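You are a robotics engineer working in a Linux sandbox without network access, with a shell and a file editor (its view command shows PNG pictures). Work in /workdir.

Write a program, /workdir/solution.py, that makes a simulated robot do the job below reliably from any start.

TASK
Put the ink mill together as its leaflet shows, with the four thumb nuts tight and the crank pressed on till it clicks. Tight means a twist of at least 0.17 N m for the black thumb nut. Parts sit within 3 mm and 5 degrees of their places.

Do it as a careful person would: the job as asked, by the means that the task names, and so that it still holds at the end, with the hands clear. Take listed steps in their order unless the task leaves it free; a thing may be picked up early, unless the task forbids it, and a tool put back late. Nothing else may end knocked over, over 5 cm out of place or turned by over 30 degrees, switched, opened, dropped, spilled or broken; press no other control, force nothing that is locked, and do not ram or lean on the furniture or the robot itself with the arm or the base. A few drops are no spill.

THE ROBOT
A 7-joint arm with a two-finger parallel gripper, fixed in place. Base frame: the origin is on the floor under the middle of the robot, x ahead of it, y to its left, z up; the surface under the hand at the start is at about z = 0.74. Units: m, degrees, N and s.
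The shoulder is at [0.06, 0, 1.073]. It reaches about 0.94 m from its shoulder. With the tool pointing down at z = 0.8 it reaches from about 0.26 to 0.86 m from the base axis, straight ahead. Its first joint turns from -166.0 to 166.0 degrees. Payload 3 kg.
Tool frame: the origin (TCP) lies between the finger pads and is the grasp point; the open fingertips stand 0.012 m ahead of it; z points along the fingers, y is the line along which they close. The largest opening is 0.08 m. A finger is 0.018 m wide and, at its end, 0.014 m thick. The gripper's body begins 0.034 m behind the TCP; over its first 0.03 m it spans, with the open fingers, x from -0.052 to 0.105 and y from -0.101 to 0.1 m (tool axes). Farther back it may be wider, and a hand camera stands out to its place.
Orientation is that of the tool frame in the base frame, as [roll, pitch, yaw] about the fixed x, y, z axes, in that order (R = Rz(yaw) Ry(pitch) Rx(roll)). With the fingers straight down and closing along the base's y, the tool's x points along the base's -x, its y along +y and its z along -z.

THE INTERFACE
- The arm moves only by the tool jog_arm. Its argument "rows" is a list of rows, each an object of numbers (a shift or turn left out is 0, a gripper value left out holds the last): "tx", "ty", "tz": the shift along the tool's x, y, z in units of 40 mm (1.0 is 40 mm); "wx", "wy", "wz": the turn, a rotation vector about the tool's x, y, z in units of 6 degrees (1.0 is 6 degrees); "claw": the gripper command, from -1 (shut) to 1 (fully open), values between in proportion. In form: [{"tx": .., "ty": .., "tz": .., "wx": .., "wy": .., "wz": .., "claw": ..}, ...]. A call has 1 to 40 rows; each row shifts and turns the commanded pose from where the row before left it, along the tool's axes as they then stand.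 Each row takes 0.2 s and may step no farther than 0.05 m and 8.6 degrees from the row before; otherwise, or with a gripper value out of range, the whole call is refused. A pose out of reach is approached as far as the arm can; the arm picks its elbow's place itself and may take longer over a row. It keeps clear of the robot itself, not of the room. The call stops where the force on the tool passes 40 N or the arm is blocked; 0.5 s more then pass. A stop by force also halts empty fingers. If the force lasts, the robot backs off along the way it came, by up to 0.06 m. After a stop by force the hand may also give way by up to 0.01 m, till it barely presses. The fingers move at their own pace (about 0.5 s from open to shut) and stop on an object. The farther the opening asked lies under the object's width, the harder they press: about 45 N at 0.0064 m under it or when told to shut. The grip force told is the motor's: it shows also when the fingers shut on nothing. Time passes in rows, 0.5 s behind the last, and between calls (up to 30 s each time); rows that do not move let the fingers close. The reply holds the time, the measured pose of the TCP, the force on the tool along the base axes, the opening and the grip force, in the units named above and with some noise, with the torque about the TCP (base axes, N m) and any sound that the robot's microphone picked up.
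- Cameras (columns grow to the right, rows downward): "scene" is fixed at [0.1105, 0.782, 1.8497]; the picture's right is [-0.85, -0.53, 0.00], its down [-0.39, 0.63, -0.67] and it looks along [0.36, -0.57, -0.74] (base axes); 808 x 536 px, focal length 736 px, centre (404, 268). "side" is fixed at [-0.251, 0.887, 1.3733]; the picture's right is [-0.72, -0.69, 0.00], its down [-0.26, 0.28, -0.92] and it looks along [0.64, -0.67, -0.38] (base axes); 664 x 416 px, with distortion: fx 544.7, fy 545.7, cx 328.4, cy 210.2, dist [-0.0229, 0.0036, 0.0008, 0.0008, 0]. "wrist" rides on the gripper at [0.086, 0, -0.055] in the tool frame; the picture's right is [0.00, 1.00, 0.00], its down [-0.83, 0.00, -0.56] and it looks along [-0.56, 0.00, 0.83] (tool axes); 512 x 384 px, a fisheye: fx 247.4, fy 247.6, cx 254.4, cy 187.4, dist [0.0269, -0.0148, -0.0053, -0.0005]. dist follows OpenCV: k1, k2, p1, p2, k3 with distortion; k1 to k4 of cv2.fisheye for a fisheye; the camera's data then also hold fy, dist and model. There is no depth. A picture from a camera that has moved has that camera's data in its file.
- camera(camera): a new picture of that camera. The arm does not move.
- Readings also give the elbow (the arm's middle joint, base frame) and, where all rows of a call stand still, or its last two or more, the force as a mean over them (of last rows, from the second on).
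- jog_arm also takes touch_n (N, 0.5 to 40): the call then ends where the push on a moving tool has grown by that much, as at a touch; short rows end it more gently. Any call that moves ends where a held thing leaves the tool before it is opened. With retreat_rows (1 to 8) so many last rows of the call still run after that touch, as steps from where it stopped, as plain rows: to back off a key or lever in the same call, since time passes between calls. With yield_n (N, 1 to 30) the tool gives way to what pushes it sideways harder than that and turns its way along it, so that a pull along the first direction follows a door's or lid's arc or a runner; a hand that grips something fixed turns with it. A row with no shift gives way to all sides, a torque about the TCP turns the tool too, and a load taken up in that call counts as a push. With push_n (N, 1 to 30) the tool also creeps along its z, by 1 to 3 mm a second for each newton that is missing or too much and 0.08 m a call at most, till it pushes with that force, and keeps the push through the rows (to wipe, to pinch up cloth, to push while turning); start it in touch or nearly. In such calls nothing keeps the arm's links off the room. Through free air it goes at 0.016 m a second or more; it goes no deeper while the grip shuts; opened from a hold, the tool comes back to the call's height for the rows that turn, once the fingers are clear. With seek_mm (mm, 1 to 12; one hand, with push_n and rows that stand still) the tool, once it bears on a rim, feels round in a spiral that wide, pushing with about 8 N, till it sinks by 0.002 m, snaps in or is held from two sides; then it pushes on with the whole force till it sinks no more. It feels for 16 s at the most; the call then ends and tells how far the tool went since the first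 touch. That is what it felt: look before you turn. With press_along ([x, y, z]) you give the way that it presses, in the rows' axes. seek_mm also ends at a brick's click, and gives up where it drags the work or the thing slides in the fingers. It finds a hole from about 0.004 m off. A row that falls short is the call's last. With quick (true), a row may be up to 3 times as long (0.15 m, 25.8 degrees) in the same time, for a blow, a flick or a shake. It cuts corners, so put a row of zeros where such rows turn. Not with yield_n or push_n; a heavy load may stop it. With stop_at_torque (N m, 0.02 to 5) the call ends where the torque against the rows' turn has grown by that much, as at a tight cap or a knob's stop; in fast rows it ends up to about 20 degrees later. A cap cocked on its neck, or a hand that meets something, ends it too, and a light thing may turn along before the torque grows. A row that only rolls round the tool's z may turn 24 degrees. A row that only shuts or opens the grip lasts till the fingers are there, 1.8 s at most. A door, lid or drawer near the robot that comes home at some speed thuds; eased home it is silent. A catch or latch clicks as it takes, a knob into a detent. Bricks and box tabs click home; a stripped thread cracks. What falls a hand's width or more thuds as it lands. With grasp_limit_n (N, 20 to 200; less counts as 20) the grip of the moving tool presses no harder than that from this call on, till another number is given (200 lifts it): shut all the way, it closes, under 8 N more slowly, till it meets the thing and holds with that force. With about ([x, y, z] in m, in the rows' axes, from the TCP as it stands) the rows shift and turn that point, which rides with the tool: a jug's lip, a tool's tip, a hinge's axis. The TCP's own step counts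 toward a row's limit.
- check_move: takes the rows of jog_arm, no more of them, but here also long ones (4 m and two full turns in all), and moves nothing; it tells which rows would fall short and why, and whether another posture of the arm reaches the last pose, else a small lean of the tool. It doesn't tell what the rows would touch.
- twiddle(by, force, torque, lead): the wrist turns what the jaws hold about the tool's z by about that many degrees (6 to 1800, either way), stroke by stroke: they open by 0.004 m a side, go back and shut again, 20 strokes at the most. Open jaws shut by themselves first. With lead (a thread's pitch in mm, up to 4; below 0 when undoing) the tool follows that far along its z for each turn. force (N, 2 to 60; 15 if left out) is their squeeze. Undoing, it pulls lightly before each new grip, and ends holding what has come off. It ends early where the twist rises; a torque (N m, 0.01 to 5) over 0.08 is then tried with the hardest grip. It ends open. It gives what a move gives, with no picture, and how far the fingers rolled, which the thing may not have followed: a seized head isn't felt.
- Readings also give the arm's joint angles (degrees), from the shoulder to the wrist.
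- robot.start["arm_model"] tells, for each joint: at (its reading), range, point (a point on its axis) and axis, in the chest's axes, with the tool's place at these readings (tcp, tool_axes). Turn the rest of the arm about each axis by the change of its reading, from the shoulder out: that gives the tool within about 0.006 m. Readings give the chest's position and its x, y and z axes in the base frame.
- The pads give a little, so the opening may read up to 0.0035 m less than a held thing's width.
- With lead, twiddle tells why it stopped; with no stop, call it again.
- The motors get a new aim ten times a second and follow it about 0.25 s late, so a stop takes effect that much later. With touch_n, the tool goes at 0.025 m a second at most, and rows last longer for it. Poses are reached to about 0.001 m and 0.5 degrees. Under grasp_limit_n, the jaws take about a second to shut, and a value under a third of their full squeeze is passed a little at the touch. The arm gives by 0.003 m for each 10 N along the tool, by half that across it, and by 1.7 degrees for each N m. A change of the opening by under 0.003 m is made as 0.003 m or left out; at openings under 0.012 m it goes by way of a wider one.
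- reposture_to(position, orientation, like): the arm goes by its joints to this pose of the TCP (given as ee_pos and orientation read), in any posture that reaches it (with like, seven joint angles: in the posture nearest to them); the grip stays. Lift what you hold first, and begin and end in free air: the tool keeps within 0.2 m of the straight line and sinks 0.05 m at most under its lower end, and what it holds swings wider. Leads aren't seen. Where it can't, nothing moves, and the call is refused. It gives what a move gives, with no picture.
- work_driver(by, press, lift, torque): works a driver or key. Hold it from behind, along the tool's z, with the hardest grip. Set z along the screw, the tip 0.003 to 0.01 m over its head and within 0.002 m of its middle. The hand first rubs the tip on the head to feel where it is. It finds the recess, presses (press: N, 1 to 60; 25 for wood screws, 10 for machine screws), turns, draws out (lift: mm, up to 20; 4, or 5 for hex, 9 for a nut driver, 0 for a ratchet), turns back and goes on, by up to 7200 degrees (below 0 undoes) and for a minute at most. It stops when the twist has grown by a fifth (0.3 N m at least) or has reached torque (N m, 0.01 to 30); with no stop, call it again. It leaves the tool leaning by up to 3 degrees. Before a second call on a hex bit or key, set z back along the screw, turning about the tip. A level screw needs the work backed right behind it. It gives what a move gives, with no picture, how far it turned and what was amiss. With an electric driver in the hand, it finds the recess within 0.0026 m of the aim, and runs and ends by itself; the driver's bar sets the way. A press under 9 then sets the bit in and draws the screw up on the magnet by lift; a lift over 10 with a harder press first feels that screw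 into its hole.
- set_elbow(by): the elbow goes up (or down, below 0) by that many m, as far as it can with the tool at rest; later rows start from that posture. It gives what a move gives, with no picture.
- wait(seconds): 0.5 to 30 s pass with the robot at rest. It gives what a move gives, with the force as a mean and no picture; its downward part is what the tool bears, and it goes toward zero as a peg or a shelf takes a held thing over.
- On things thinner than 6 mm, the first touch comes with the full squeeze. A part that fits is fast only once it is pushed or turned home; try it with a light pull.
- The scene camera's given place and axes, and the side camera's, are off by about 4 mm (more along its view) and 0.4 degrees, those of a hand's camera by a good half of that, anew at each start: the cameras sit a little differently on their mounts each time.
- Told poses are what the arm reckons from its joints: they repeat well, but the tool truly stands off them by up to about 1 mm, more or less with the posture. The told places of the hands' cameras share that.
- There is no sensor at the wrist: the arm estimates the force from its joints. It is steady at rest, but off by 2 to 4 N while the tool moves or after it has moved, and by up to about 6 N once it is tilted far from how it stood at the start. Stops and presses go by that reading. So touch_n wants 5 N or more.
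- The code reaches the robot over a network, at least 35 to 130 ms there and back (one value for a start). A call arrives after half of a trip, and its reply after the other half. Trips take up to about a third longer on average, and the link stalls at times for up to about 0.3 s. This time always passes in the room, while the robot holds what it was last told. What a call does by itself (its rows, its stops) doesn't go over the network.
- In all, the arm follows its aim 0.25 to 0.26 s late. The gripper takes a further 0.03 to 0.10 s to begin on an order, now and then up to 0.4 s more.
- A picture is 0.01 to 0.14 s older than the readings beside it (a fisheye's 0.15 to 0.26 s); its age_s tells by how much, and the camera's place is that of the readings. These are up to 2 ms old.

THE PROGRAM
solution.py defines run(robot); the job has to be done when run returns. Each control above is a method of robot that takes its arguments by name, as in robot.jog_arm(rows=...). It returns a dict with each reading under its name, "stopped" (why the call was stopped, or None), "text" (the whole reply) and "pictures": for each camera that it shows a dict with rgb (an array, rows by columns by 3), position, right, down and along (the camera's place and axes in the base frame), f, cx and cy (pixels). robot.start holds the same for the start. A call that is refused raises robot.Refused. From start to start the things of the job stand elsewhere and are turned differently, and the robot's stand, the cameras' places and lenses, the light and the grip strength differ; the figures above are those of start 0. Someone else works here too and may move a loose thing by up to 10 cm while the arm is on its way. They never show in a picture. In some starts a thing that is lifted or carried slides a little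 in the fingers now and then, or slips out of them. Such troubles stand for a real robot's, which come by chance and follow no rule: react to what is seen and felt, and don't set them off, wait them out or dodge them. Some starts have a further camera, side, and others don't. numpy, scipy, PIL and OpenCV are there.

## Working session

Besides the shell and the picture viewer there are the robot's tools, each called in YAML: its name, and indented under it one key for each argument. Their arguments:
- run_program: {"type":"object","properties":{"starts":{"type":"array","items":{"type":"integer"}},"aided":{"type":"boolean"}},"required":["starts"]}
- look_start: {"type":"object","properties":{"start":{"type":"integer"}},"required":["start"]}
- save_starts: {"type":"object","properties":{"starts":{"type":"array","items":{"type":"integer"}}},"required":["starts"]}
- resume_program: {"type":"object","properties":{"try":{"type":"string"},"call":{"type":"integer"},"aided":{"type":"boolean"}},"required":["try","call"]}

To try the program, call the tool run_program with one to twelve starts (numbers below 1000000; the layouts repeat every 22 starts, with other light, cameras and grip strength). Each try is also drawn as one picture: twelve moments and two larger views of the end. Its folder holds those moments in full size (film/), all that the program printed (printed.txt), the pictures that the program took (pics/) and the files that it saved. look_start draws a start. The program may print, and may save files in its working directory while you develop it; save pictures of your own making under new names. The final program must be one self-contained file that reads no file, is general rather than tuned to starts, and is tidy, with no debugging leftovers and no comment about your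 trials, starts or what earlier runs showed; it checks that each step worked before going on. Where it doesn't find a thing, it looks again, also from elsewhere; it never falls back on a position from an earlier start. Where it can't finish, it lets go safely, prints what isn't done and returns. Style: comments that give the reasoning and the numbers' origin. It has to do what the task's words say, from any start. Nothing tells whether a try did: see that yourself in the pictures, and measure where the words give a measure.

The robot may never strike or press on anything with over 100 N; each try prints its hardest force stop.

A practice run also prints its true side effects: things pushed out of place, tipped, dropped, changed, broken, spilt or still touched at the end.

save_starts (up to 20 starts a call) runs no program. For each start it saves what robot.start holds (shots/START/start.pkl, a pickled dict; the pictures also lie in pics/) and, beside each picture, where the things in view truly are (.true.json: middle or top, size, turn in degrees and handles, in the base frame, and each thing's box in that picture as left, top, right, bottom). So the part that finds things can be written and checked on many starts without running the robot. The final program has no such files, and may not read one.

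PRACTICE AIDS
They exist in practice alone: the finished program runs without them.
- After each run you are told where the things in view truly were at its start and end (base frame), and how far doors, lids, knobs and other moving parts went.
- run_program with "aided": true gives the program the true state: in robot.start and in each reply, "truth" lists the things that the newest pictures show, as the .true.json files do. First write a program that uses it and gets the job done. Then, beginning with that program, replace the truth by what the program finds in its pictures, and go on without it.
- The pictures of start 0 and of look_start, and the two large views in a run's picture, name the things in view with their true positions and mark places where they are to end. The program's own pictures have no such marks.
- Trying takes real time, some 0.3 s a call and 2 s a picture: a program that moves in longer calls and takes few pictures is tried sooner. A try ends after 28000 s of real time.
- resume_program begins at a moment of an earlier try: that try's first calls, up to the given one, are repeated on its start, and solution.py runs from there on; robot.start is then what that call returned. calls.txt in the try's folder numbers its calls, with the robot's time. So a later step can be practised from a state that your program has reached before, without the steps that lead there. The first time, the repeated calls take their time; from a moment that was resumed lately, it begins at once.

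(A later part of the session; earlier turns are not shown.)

```bash
cd /workdir/dev && awk '/======== step 15/{f=1} f' ../runs/022_start50/log.txt | grep '^#' | grep -v -E '^# (frame|elbow)' | cut -c1-135 | head -60
```

```text
# ======== step 15 call 625 cpu 158
# close look thumb nut 0.829 [-0.4 0.9 0.0 | -0.0 -0.0 0.0]
# picture s627near
# take 12.5 True 0.0234 0.037 [0.664 31.9 0.755 0 -0 -31.9] skew 9.26e-26 [-1.94e-10 -3.98e-10 14.5]
# gripped 0.0367 [-0.7 -0.3 -45.0 | -0.1 0.4 0.3]
# TROUBLE the fingers don't get hold of it
# close look thumb nut 0.823 [0.3 -1.1 -0.0 | -0.0 0.0 -0.0]
# picture s633near
# take 12.8 True 0.0234 0.037 [0.664 31.8 0.754 0 -0 -1.82] skew 7.74e-16 [5.13e-10 -6.95e-10 14.5]
# gripped 0.0367 [-0.3 0.1 -44.2 | -0.1 -0.3 0.1]
# TROUBLE the fingers don't get hold of it
# close look thumb nut 0.724 [0.6 -0.5 0.0 | -0.0 -0.0 -0.0]
# picture s639near
# take 13 True 0.0234 0.037 [0.664 31.7 0.754 0 -0 28.2] skew 8.63e-16 [1.42e-09 -9.1e-10 14.5]
# gripped 0.0367 [-0.8 -0.0 -44.1 | -0.1 0.1 -0.0]
# TROUBLE the fingers don't get hold of it
# close look thumb nut 0.862 [2.2 1.2 -0.0 | 0.0 -0.0 -0.0]
# picture s645near
# take 13.2 True 0.0234 0.037 [0.666 31.7 0.754 0 -0 148] skew 7.1e-19 [5.3e-10 1.32e-09 14.5]
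# gripped 0.0367 [-0.3 0.2 -44.7 | -0.0 -0.0 0.1]
# TROUBLE the fingers don't get hold of it
# close look thumb nut 0.67 [-1.1 -0.8 0.0 | -0.0 0.0 0.0]
# picture s652near
# take 13.3 True 0.0234 0.037 [0.665 31.7 0.755 0 -0 58.3] skew 0 [1.86e-09 -2.61e-10 14.5]
# gripped 0.0367 [-0.1 0.0 -33.7 | 0.0 0.1 -0.0]
# TROUBLE the fingers don't get hold of it
# close look thumb nut 0.913 [1.2 1.8 0.0 | -0.0 0.0 0.1]
# picture s658near
# take 13.3 True 0.0234 0.037 [0.667 31.8 0.755 0 -0 178] skew 8.68e-16 [-1.48e-09 2.08e-09 14.5]
# gripped 0.0367 [0.3 0.3 -44.1 | 0.4 0.0 0.0]
# TROUBLE the fingers don't get hold of it
# close look thumb nut 0.856 [-2.2 0.5 0.0 | -0.0 -0.0 0.0]
# picture s665near
# take 13.3 True 0.0234 0.037 [0.665 31.9 0.755 0 -0 -91.9] skew 9.97e-16 [-3.02e-09 -1.17e-09 14.5]
# gripped 0.0367 [1.1 0.9 -43.6 | -0.6 0.0 -0.1]
# TROUBLE the fingers don't get hold of it
# close look thumb nut 0.749 [1.6 -2.4 0.0 | -0.0 0.0 0.0]
# picture s671near
# take 13.3 True 0.0234 0.037 [0.665 31.7 0.755 0 -0 88.4] skew 4.21e-16 [3.22e-09 1.59e-09 14.5]
# gripped 0.0367 [-0.2 -1.4 -43.9 | 0.4 -0.2 -0.0]
# TROUBLE the fingers don't get hold of it
# close look thumb nut 0.851 [0.3 0.6 0.0 | -0.0 -0.0 0.0]
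# picture s677near
# take 13.5 True 0.0234 0.037 [0.666 31.7 0.755 0 -0 118] skew 1.59e-15 [2.13e-09 3.05e-09 14.5]
# gripped 0.0367 [0.1 -0.5 -44.0 | 0.3 0.2 -0.1]
# TROUBLE the fingers don't get hold of it
# close look thumb nut 0.885 [-2.6 1.3 0.0 | -0.0 -0.0 0.0]
# picture s683near
# take 13.5 True 0.0234 0.037 [0.664 31.9 0.755 0 -0 -61.8] skew 5.26e-16 [-3.82e-09 -3.25e-09 14.5]
# gripped 0.0367 [0.1 -0.1 -43.9 | -0.5 -0.1 0.1]
# TROUBLE the fingers don't get hold of it
# close look thumb nut 0.728 [2.8 -1.2 0.0 | -0.0 0.0 0.0]
# picture s689near
# take 15.2 True 0.0234 0.034 [0.664 31.6 0.762 7.64 -14.1 119] skew 16 [3.71e-09 0 22.5]
# gripped 0.0339 [0.1 -5.1 -17.0 | 0.3 0.1 -0.2]
# TROUBLE the fingers don't get hold of it
# close look thumb nut 0.937 [-3.2 1.7 0.0 | -0.0 -0.0 0.0]
# picture s695near
# take 15.2 True 0.0234 0.034 [0.662 31.9 0.762 7.57 -14.1 -61.7] skew 16 [-5e-09 -1.11e-13 22.5]
# gripped 0.0339 [-0.4 5.7 -17.2 | -0.1 0.1 0.1]
```

```bash
cd /workdir/dev; wc -l *.py; cat p6_job.py
```

```text
    44 base0.py
    13 build.py
    38 camutil.py
    90 e1.py
    11 e2.py
     4 ed.py
     3 exp.py
    15 hh.py
     8 inj_a.py
   125 joint.py
     7 lg.py
    25 m_frame.py
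    64 metro.py
    16 mm.py
    12 mont.py
    55 off.py
   386 p1_geom.py
   161 p2_shapes.py
   426 p3_find.py
   158 p4_arm.py
   410 p5_plan.py
   533 p6_job.py
   338 p6_old.py
    28 rep.py
    28 sheet.py
    11 st.py
    19 stats.py
    12 t.py
    18 t1.py
    21 t10.py
    10 t11.py
    33 t12.py
    27 t13.py
    13 t14.py
    20 t15.py
    41 t16.py
    47 t17.py
    12 t2.py
    22 t3.py
    16 t4.py
    23 t5.py
    42 t6.py
    20 t7.py
    43 t8.py
    15 t9.py
    13 x.py
    58 x_dev.py
    37 x_exp.py
  3571 total


# ---------------------------------------------------------------- the job

WORK_AREA = 0.5  # round the frame; the neighbour's things stand beyond it
SEATED = 2.3 * MM  # the 3 mm that the task allows, less what a picture is good to
TIGHT = 0.17  # N m, by the task
PRESS = 30  # N: the most that a push fit takes, by the task
LEAD, THREAD = 1.0 * MM, 6 * 360  # a nut sinks 1 mm a turn and has 6 mm to go

# More spreads for `fit`.
AS_TAKEN = (1.5 * MM, 0.5 * MM, 1 * MM, 0.005, 0.005, 0.01)  # in the tool's axes
SLID = (5 * MM, 0.5 * MM, 5 * MM, 0.015, 0.2, 0.02)  # the pads fix all but three freedoms
NEARLY_THERE = (2 * MM, 2 * MM, 1.5 * MM, 0.003, 0.003, 0.005)  # the arm's own errors
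IN_SEAT = (1 * MM, 1 * MM, 3 * MM, 0.03, 0.03, 0.03)  # in the mill's axes
ON_AXLE = (1.5 * MM, 3 * MM, 1.5 * MM, 0.03, 0.3, 0.03)


class Trouble(Exception):
    """A step didn't work."""


class Job:
    def __init__(self, robot):
        self.robot, self.arm = robot, Arm(robot)
        self.camera = inv(self.arm.T) @ View(robot.start["pictures"]["wrist"]).told
        self.mount, self.tint, self.bench = pose(), None, None
        self.hold = None  # the plan by which a part is held
        self.hold_width, self.as_taken = 0.0, None  # the jaws' width and the part's pose in them at first

    # ------------------------------------------------------------ looking and going

    def view(self, picture):
        view = View(picture, self.mount, self.tint)
        view.tool = view.told @ inv(self.camera)
        view.cover = [(hand_shape(round(self.arm.width, 3), False), view.tool)]
        return view

    def picture(self, camera="wrist"):
        return self.robot.camera(camera=camera)["pictures"][camera]

    def look(self):
        return self.view(self.picture())

    def look_from(self, stops):
        """Views from those of the poses that the empty hand can get to."""
        views = []
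        for T in stops:
            with contextlib.suppress(Trouble):
                self.go(T, 0.08)
                views.append(self.look())
        return views

    def go(self, T, opening=None):
        """Takes the hand to T, over and round everything on the table."""
        arm = self.arm
        for _ in range(2):
            if not alike(arm.T, T, 0.03, 20):
                arm.raise_elbow()
            width = max(arm.width, opening or 0)
            if (poses := self.bench.route(arm.T, T, width, self.hold)) is None:
                raise Trouble("there is no free way for the hand")
            wary = {"touch_n": 2 * TOUCH} if self.bench.hits(T, width) > 5 else {}
            arrived = arm.follow(poses, opening, **wary)
            self.check_grip()
            if arrived or alike(arm.T, T, 5 * MM, 3):
                return
            if "left the tool" not in arm.text:
                arm.untangle()
        raise Trouble("the arm was stopped on its way")

    # ------------------------------------------------------------ finding the parts

    def overviews(self):
        """Pictures of the whole table: those of the start, then new ones from above the leaflet."""
        yield View(self.robot.start["pictures"]["scene"])
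        yield self.view(self.robot.start["pictures"]["wrist"])
        for bearing in (0, -30, 30, -55, 55):
            self.arm.move(from_polar((0.45, bearing, TABLE_Z + 0.32, 0, 0, 0)), 0.035)
            yield self.look()
            yield View(self.picture("scene"))

    def locate(self):
        """Finds the frame and the leaflet, calibrates the hand's camera and finds the parts."""
        views = []
        for view in self.overviews():
            views.append(view)
            for _, _, frame in detect([FRAME], [view], [])[:1]:
                leaflets = [T for v in views if (T := find_leaflet(v, frame)) is not None]
                if leaflets and (close := self.circle(frame, leaflets[0])):
                    wide = self.look_from(self.bench.overlooks(0))
                    self.tint = np.median([table_tint(v) for v in wide], axis=0)
                    for v in close:
                        v.tint = self.tint
                    self.bench.leaflet.T = fit(LEAFLET.shape, close + wide, leaflets[0], ON_TABLE,
                                               (20, *WIDE), self.bench.cover(self.bench.leaflet))[0]
                    note("leaflet", numbers(inv(leaflets[0]) @ self.bench.leaflet.T))  #DEV
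                    self.take_stock(close + wide)
                    return self.bench.carve(views[0])
        raise Trouble("the frame and its leaflet aren't to be seen")

    def circle(self, frame, leaflet):
        """Views of the frame from four sides, if they bear out its pose."""
        self.bench, pictures = Bench(frame, leaflet), []
        for spin in (-90, 0, 90, 180):
            self.go(from_polar((*polar(frame @ DOWN)[:2], TABLE_Z + 0.15, 0, 0, spin)), 0.08)
            pictures.append(self.picture())
        hands = [self.view(p).cover for p in pictures]
        # From afar the frame looks much the same when it is turned end for end.
        turned = about(apply(frame, FRAME.middle), turn(EZ, 180)) @ frame
        mount, frame, support = max((calibrate(pictures, T, hands) for T in (frame, turned)),
                                    key=lambda found: found[2])
        note("calibrated", numbers(mount), support)  #DEV
        if support < 0.45:
            return []
        self.mount, self.bench.frame.T = mount, frame
        return [self.view(p) for p in pictures]

    def take_stock(self, views, fallen=False):
        """Strikes out loose parts that are gone from their places and looks for those that lack."""
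        bench = self.bench
        for part in bench.loose():
            cover = bench.cover(part)
            sights = {v: part.kind.likeness(v, part.T, cover) for v in views
                      if np.linalg.norm(v.eye - part.T[:3, 3]) < 0.35}
            shares = {v: share for v, (share, seen) in sights.items() if seen > 0.6}
            # A long part that has been pushed along itself still shows in half of its old place.
            if (max(shares.values(), default=1) < 0.7
                    and examine(part.kind, list(shares), part.T, cover)[1] < 0.6 * LIKELY):
                note("gone", part.kind.name, part.mark, list(shares.values()), apply(inv(bench.frame.T), part.T[:3, 3]))  #DEV
                bench.parts.remove(part)
        sure = [p for p in bench.parts if p.known or p.mark > SURE]
        lacking = [kind for kind, n in WANTED.items() if sum(p.kind is kind for p in sure) < n]
        for mark, kind, T in detect(lacking, views, [(p.kind.shape, p.T) for p in sure], fallen):
            note("found", kind.name, mark, apply(inv(bench.frame.T), T[:3, 3]), kind.tilt(T))  #DEV
            rivals = [p for p in bench.loose() if overlap(kind, T, p.kind.shape, p.T)]
            far = np.linalg.norm((T - bench.frame.T)[:2, 3]) > WORK_AREA
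            if mark > max([SURE if far else LIKELY] + [p.mark for p in rivals]):
                # From above both sides of the guard look alike; only one has the gears' recess.
                known = mark > SURE and not fallen and kind is not GUARD
                bench.parts = [p for p in bench.parts if p not in rivals] + [Part(kind, T, mark, known)]
        for view in views:
            bench.carve(view)

    def study(self, part):
        """Settles the doubt about a find by close views; a false one is struck out."""
        views, cover = self.look_from(self.bench.viewpoints(part)), self.bench.cover(part)
        part.T, part.mark = identify(part.kind, views, part.T, cover)
        for k, view in enumerate(views): sketch(f"study{k}", view, [(part.kind.shape, part.T)], cover)  #DEV
        note("studied", part.kind.name, part.mark, part.kind.tilt(part.T), part.T[2, :3])  #DEV
        part.studied, part.known = True, part.mark > 0.9 * SURE
        if part.mark < LIKELY:
            self.bench.parts.remove(part)

    def look_below(self):
        distance, bearing = polar(self.arm.T)[:2]
        above = from_polar((np.clip(distance, 0.32, 0.72), bearing, TABLE_Z + 0.2, 0, 0, 0))
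        self.take_stock(self.look_from([above]), fallen=True)

    def find(self, kind, number):
        """Sees to it that so many loose parts of a kind are known, if they can be found.

        It looks all over the table from three sides before it makes do with a doubtful one.
        """
        bench = self.bench

        def lacking():
            return max(0, number - len(bench.loose(kind, known=True)))

        for spin in (None, 0, 180, 90):
            if spin is not None and lacking():
                self.take_stock(self.look_from(bench.overlooks(spin)), fallen=True)
            for part in [p for p in bench.loose(kind, known=False) if not p.studied][:3]:
                if lacking():
                    self.study(part)
        for part in bench.loose(kind, known=False)[:lacking()]:
            part.known = True

    def miss(self, part, why):
        """Gives up what was known of a part's place and looks for it anew."""
        note("MISS", why)  #DEV
        self.hold = None
        self.bench.parts.remove(part)
        number = len(self.bench.loose(part.kind, known=True)) + 1
        self.look_below()
        self.find(part.kind, number)
        raise Trouble(why)

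    # ------------------------------------------------------------ taking a part

    def choose(self, seat):
        """A plan for the part that goes into the seat most easily, or for one that hems it in."""
        bench, kind = self.bench, seat.kind
        self.find(kind, 1)
        left = WANTED[kind] - sum(p.kind is kind and p.fitted for p in bench.parts)
        parts = bench.loose(kind, known=True)[:left]
        if not parts:
            raise Trouble("none is to be seen")
        if plan := bench.plan(parts, seat) or bench.make_way(parts[0], seat):
            return plan
        self.miss(parts[0], "the hand can't get at it")  # a new look may show it otherwise

    def approach(self, seat, plan):
        """Hovers over the part and looks, till the planned grip is right under the hand."""
        part, studied = plan.part, False
        for _ in range(5):
            hover = raised(plan.grip, HOVER)
            self.go(hover, plan.opening)
            view, cover = self.look(), self.bench.cover(part)
            T, mark = examine(part.kind, [view], part.T, cover, WIDE)
            # Parallel edges can catch a fit, so it also starts a little nearer and farther.
            ahead = 2.5 * MM * unit((T[:3, 3] - view.eye) * (1, 1, 0))
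            T, mark = max((examine(part.kind, [view], pose(k * ahead) @ T, cover, (3, 2, 2))
                           for k in (0, -1, 1)), key=lambda found: found[1])
            note("close look", part.kind.name, mark, numbers(inv(part.T) @ T))  #DEV
            sketch("near", view, [(part.kind.shape, T)], cover)  #DEV
            if mark < 0.6 * LIKELY:
                self.miss(part, "it isn't where it was")
            clear = mark > 0.9 * SURE or studied
            if mark > LIKELY:
                part.T, part.mark = T, mark
            if not clear:
                self.study(part)
                studied = True
            self.take_stock([view])
            plan = part in self.bench.parts and self.bench.plan([part], seat, near=plan.grip)
            if not plan:
                raise Trouble("the hand can't get at it")
            if clear and alike(raised(plan.grip, HOVER), hover, 0.013, 12):
                return plan
        raise Trouble("it can't be made out")

    def seize(self, plan):
        """Goes down from above a grip and shuts the jaws on the part."""
        arm = self.arm
        note("take", plan.cost, plan.rest is None, plan.width, plan.opening, polar(plan.grip), "skew", gap(plan.grip @ plan.in_hand, plan.part.T)[1], plan.in_hand[:3, 3] / MM)  #DEV
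        arm.move(raised(plan.grip, HOVER - 0.01), opening=plan.opening)
        blocked = not arm.feel(plan.grip, 0.005) and arm.T[2, 3] > plan.grip[2, 3] + 3 * MM
        if not blocked:
            arm.grip(0)
        note("gripped", arm.width, numbers(inv(plan.grip) @ arm.T))  #DEV
        # The pads give by up to 3.5 mm; a skewed part keeps the jaws a little wider.
        widest = max(plan.width + 3 * MM, plan.opening - 6 * MM)
        if blocked or not max(plan.width - 4 * MM, MM) < arm.width < widest:
            arm.grip(plan.opening)
            arm.move(raised(plan.grip, HOVER))
            raise Trouble("the fingers don't get hold of it")
        in_hand = inv(arm.T) @ plan.grip @ plan.in_hand
        in_hand[1, 3] = plan.in_hand[1, 3]  # the jaws have centred it
        self.hold = dataclasses.replace(plan, cost=0, grip=arm.T, in_hand=in_hand)
        self.hold_width, self.as_taken = arm.width, in_hand

    def check_grip(self):
        if self.hold and self.arm.width < max(self.hold_width - 6 * MM, 0.4 * self.hold_width):
            self.miss(self.hold.part, "it slipped out of the fingers")

    def check_hold(self, view):
        """Measures how the part sits in the jaws, where it may have slid. Tells whether that is clear."""
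        self.check_grip()
        part, cover = self.hold.part, self.bench.cover(self.hold.part)

        def tried(in_hand, spread, reaches):
            T, support = fit(part.kind.shape, [view], view.tool @ in_hand,
                             spread, reaches, cover, view.tool)
            # Colours count for little here: the part is in the hand's shadow.
            support *= min(1, 0.7 + 0.4 * part.kind.likeness(view, T, cover)[0])
            # A fit that lies in one of the pads has caught a reflection.
            aside = abs((inv(view.tool) @ T - self.as_taken)[1, 3])
            return support - 0.1 * max(0, aside / MM - 1.5), T

        mark, T = tried(self.hold.in_hand, AS_TAKEN, (4, 3, 2))
        if mark < 0.85:
            slides = [shift(x * MM, 0, z * MM) @ turn(EY, a) @ self.as_taken
                      for x in (0, -7, 7) for z in (0, 6, 12) for a in (0, -15, 15)]
            if part.kind is HOPPER:  # its round rim can also roll between the pads
                slides += [self.hold.in_hand @ turn(EZ, a) for a in range(-16, 17, 4)]
            other, slid = max((tried(slide, SLID, (10, 6, 4, 3, 2))
                               for slide in (self.hold.in_hand, *slides)), key=lambda found: found[0])
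            # More freedom always fits a little better. But after a jam a slide is to be expected.
            note("or slid", mark, other, numbers(inv(view.tool) @ slid @ inv(self.hold.in_hand)), "SLID" * bool(other > max(mark + (0.04 if part.jams else 0.12), 0.5)))  #DEV
            if other > max(mark + (0.04 if part.jams else 0.12), 0.5):
                mark, T = other, slid
        note("in hand", self.arm.width, mark, numbers(inv(view.tool) @ T @ inv(self.hold.in_hand)))  #DEV
        part.T, self.hold.in_hand = T, inv(view.tool) @ T
        sketch("held", view, [(part.kind.shape, T)], cover)  #DEV
        return mark > 0.5

    # ------------------------------------------------------------ putting it down

    def let_go(self, opening):
        self.hold.part.T, self.hold = self.arm.T @ self.hold.in_hand, None
        self.arm.grip(opening)
        self.arm.move(raised(self.arm.T, 0.045), 0.01)

    def put_down(self, plan):
        """Sets the held part on the table as planned, by feel."""
        part, arm = plan.part, self.arm
        self.go(raised(plan.goal @ inv(self.hold.in_hand), 0.03))
        self.check_hold(self.look())
        T = plan.goal @ inv(self.hold.in_hand)
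        spare = apply(T, hand_shape(plan.opening).corners)[:, 2].min() - TABLE_Z
        arm.feel(raised(T, -min(spare, 0.004)), 0.003)
        self.check_grip()
        self.let_go(plan.opening)
        part.T, part.jams, part.failed = plan.rest, 0, []
        part.detours += part.kind.tilt(plan.rest) < 20
        self.study(part)

    def frame_in(self, view):
        """The frame's pose as this picture has it, which takes in the arm's own errors here."""
        bench = self.bench
        T, support = fit(FRAME.shape, [view], bench.frame.T, NEARLY_THERE, NARROW,
                         bench.cover(bench.frame), pose(view.tool[:3, 3]))
        note("frame", support, numbers(inv(bench.frame.T) @ T))  #DEV
        return T if support > 0.4 else bench.frame.T

    def line_up(self, seat, goal):
        """Brings the held part before its seat. Gives the seat's pose as it is seen from there."""
        bench, place = self.bench, goal
        before = seat.before(bench.frame.T, seat.entry + LINE_UP)
        for _ in range(3):
            self.go(before @ place @ inv(self.hold.in_hand))
            view = self.look()
            clear = self.check_hold(view)
            place = self.frame_in(view) @ inv(bench.frame.T) @ goal
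            if clear and alike(before @ place @ inv(self.hold.in_hand), self.arm.T, 3 * MM, 2):
                break
            if not (clear and bench.direct(seat, [self.hold])):
                self.hold.part.jams += 1
                raise Trouble("it has slid in the fingers")
        return place

    def ease_in(self, seat, place):
        """Moves the held part into its seat by feel. Tells whether it went as far as it should."""
        arm, frame = self.arm, self.bench.frame.T
        way, home = frame[:3, :3] @ seat.way, place @ inv(self.hold.in_hand)

        def left():
            return way @ (home - arm.T)[:3, 3] / MM - seat.short

        mouth, arm.clicks = seat.before(frame, seat.entry + 2.5) @ home, 0
        if arm.feel(mouth) or left() < seat.entry - seat.short + 4.5:
            arm.settle(mouth)
            arm.feel(seat.before(frame, seat.short or -2) @ home, 0.003)
            note("felt", left(), numbers(inv(home) @ arm.T), arm.force)  #DEV
            self.check_grip()
            if left() > max(2, seat.proud + 1):
                arm.press(way, PRESS if seat.kind is CRANK else 8, seek_mm=3)
                note("sought", left(), numbers(inv(home) @ arm.T), arm.force)  #DEV
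        self.check_grip()
        # A part that is in its narrow fit can't be far aside, and it sinks the last bit by itself.
        aside = np.linalg.norm(cross(way, (home - arm.T)[:3, 3]))
        return left() < max(seat.proud + 2, 3.5) and aside < 6 * MM

    def is_fast(self, seat):
        """Tries the held part with a light pull."""
        start = self.arm.T
        free = self.arm.feel(seat.before(self.bench.frame.T, 5) @ start, MM, 8)
        self.arm.move(start, 0.002)
        self.check_grip()
        note("pulled", free)  #DEV
        return not free

    def click(self, seat):
        """Presses the crank home. Tells whether it was heard to click, or else holds against a pull."""
        for reach in (3, 2, 2):
            if not self.arm.clicks:
                self.arm.press(self.bench.frame.T[:3, :3] @ seat.way, PRESS, seek_mm=reach)
                self.check_grip()
        return self.arm.clicks > 0 or self.is_fast(seat)

    def screw(self, seat, place):
        """Runs the nut that is held on its stud down, stroke by stroke. Tells whether it holds."""
        arm, nut, opening = self.arm, self.hold.part, self.hold.width + 2 * RELEASE

        def over(spin, left):
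            """The tool over the nut's hold while the nut has so many degrees left to go."""
            T = raised(place, NUT.holds[0][0][2] + (max(left, 0) / 360 + 0.5) * LEAD)
            return from_polar((*polar(T @ DOWN)[:3], 0, 0, spin))

        def free(spin):
            return self.bench.room(over(spin, 0), opening, nut) > 1.5 * MM

        def regrip(width):
            """Goes back for a new stroke, and follows the thread to half a stroke ahead of the nut."""
            arm.grip(opening)
            arm.roll(polar(arm.T)[5] - first)
            arm.move(over(first, left - (first - last) / 2), 0.005)
            arm.grip(width)
            if arm.width < self.hold_width - 1.5 * MM:
                self.miss(nut, "it fell off its stud")

        def mean_twist(width):
            """Each move leaves the reading off by some 0.1 N m, so it is taken after many short ones."""
            regrip(width)
            twists = []
            for _ in range(20):
                arm.roll(min(5, (first - last) / 20))
                twists.append(arm.twist)
            note("twists", width, np.mean(twists[4:]), np.array(twists).round(2))  #DEV
            return np.mean(twists[4:])

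        first = max(itertools.takewhile(free, range(0, 171, 10)), default=30)
        last = min(itertools.takewhile(free, range(0, -91, -10)), default=-30)
        # The thread is started before the nut is let go. It may sit off the tool's axis till then.
        stroke = np.arange(7, max(polar(arm.T)[5] - last, 10), 7)
        arm.follow([about(place[:3, 3], turn(EZ, -a)) @ arm.T for a in stroke])
        left = THREAD - stroke[-1]
        while left > 0:
            regrip(self.hold_width - 2 * MM)  # about 20 N
            arm.roll(min(first - last, left), 20 if left > 0.15 * THREAD else 8)
            left -= first - last
        # With the hardest grip the pads slip well over the twist that is asked for, and before the
        # thread strips. The same stroke with open jaws tells what the reading is without a load.
        for _ in range(8):
            idle = mean_twist(opening)
            if mean_twist(0) - idle > TIGHT:
                return True
        print("A thumb nut may not be tight.")
        return self.is_fast(seat)

    def fasten(self, seat, place):
        if seat.kind is NUT:
            return self.screw(seat, place)
        return seat.kind is not CRANK or self.click(seat)

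    def seated(self, part, seat, goal, views):
        """How much of the part these views show in or over its seat, and by how far it stands out."""
        bench, frame = self.bench, self.bench.frame.T
        for view in views:  # the part is judged against the frame in the same picture
            view.T = frame @ inv(self.frame_in(view)) @ view.T
        # The crank swings down on its axle once it is let go.
        spread, swings = (ON_AXLE, range(-90, 91, 30)) if part.kind is CRANK else (IN_SEAT, [None])
        axes, found = pose(goal[:3, 3], frame[:3, :3]), []
        for mm, swing in itertools.product(np.arange(0, seat.entry + 4, 4), swings):
            T = seat.before(frame, mm) @ (goal if swing is None else axes @ turn(EY, swing))
            T, support = fit(part.kind.shape, views, T, spread, NARROW, bench.cover(part), axes)
            out = (frame[:3, :3] @ seat.way) @ (goal - T)[:3, 3]
            found.append((support - 0.1 * (out > SEATED), out, T))
        support, out, part.T = max(found, key=lambda f: f[0])
        note("seated", support, out / MM, part.kind.likeness(views[0], part.T, bench.cover(part)), numbers(inv(goal) @ part.T), "PROUD" * bool(out > SEATED))  #DEV
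        sketch("in", views[0], [(part.kind.shape, part.T)], bench.cover(part))  #DEV
        return support, out

    def inspect(self, part, seat, goal):
        """Whether the part is seen to sit right down. A doubt is settled from two more sides."""
        support, out = self.seated(part, seat, goal, [self.look()])
        if (support < 0.6 or out > SEATED) and (views := self.look_from(self.bench.viewpoints(part))):
            support, out = self.seated(part, seat, goal, views)
        return support > 0.5 and out < SEATED

    def put_in(self, seat, goal):
        """Puts the held part into its seat and checks it. One that sits badly is taken out again."""
        part, arm, frame = self.hold.part, self.arm, self.bench.frame.T
        place = self.line_up(seat, goal)
        home = self.ease_in(seat, place) and self.fasten(seat, place)
        while home:
            again = dataclasses.replace(self.hold, grip=arm.T, opening=self.hold.width + 2 * RELEASE)
            self.let_go(again.opening)
            if part.kind is CRANK:
                self.robot.wait(seconds=5)  # till it has stopped swinging
            part.faults += not (good := self.inspect(part, seat, goal))
            if good or part.faults > 3:
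                if not good:
                    print(f"The {part.kind.name} feels home but doesn't look it.")
                part.fitted = True
                part.T = part.T if part.kind is CRANK else goal
                return
            self.go(raised(again.grip, HOVER), again.opening)
            self.seize(dataclasses.replace(again, in_hand=inv(again.grip) @ part.T))
            home = seat.proud > 0 and self.is_fast(seat) and self.fasten(seat, place)
        arm.move(seat.before(frame, seat.entry + 8) @ arm.T, 0.004)
        part.jams += 1
        raise Trouble("it doesn't go in")

    def fill(self, seat):
        """Gets a part into the seat, by way of a better place on the table where that is needed."""
        bench, why = self.bench, "it took too many tries"
        for _ in range(16):
            plan = None
            try:
                if not self.hold:
                    plan = self.choose(seat)
                    plan = self.approach(seat, plan)
                    self.seize(plan)
                    self.arm.move(raised(self.arm.T, 0.04), 0.012)
                    self.check_hold(self.look())
                part = self.hold.part
                if part.kind is seat.kind and part.jams < 2 and (
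                        direct := bench.direct(seat, [self.hold])):
                    return self.put_in(seat, direct.goal)
                self.set_aside(seat)
            except (Trouble, self.robot.Refused) as trouble:
                note("TROUBLE", trouble)  #DEV
                why = trouble
                if plan and not self.hold:
                    plan.part.failed.append(plan.grip)
        raise Trouble(f"{seat.kind.name}: {why}")

    def set_aside(self, seat):
        """Puts the held part on a free spot, or else back where it was taken from."""
        back = self.hold.goal if self.hold.rest is not None else self.hold.grip @ self.hold.in_hand
        self.put_down(self.bench.aside(seat, [self.hold])
                      or dataclasses.replace(self.hold, goal=back, rest=back))

    def withdraw(self, seat):
        """Puts down what is still held and takes the hand well clear of the mill."""
        with contextlib.suppress(Trouble, self.robot.Refused):
            if self.hold:
                self.set_aside(seat)
        with contextlib.suppress(Trouble, self.robot.Refused):
            if self.hold:  # it is lowered where it is, till it bears on something
                self.arm.feel(raised(self.arm.T, TABLE_Z + 0.015 - self.arm.T[2, 3]))
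                self.let_go(self.hold.opening)
            if self.bench:
                self.go(from_polar((0.45, polar(self.arm.T)[1], TABLE_Z + 0.28, 0, 0, 0)), 0.08)


def run(robot):
    robot = Logged(robot)  #DEV
    job, steps = Job(robot), leaflet_steps()
    if experiment(job, steps):  #DEV
        return  #DEV
    try:
        if not restore(job, steps):  #DEV
            job.locate()  #UNDENT
        while steps:
            store(job, 19 - len(steps))  #DEV
            job.fill(steps[0])
            steps.pop(0)
    except (Trouble, robot.Refused) as trouble:
        print(f"Stopped ({trouble}). Not fitted:", ", ".join(seat.kind.name for seat in steps))
    job.withdraw(steps[0] if steps else None)
```

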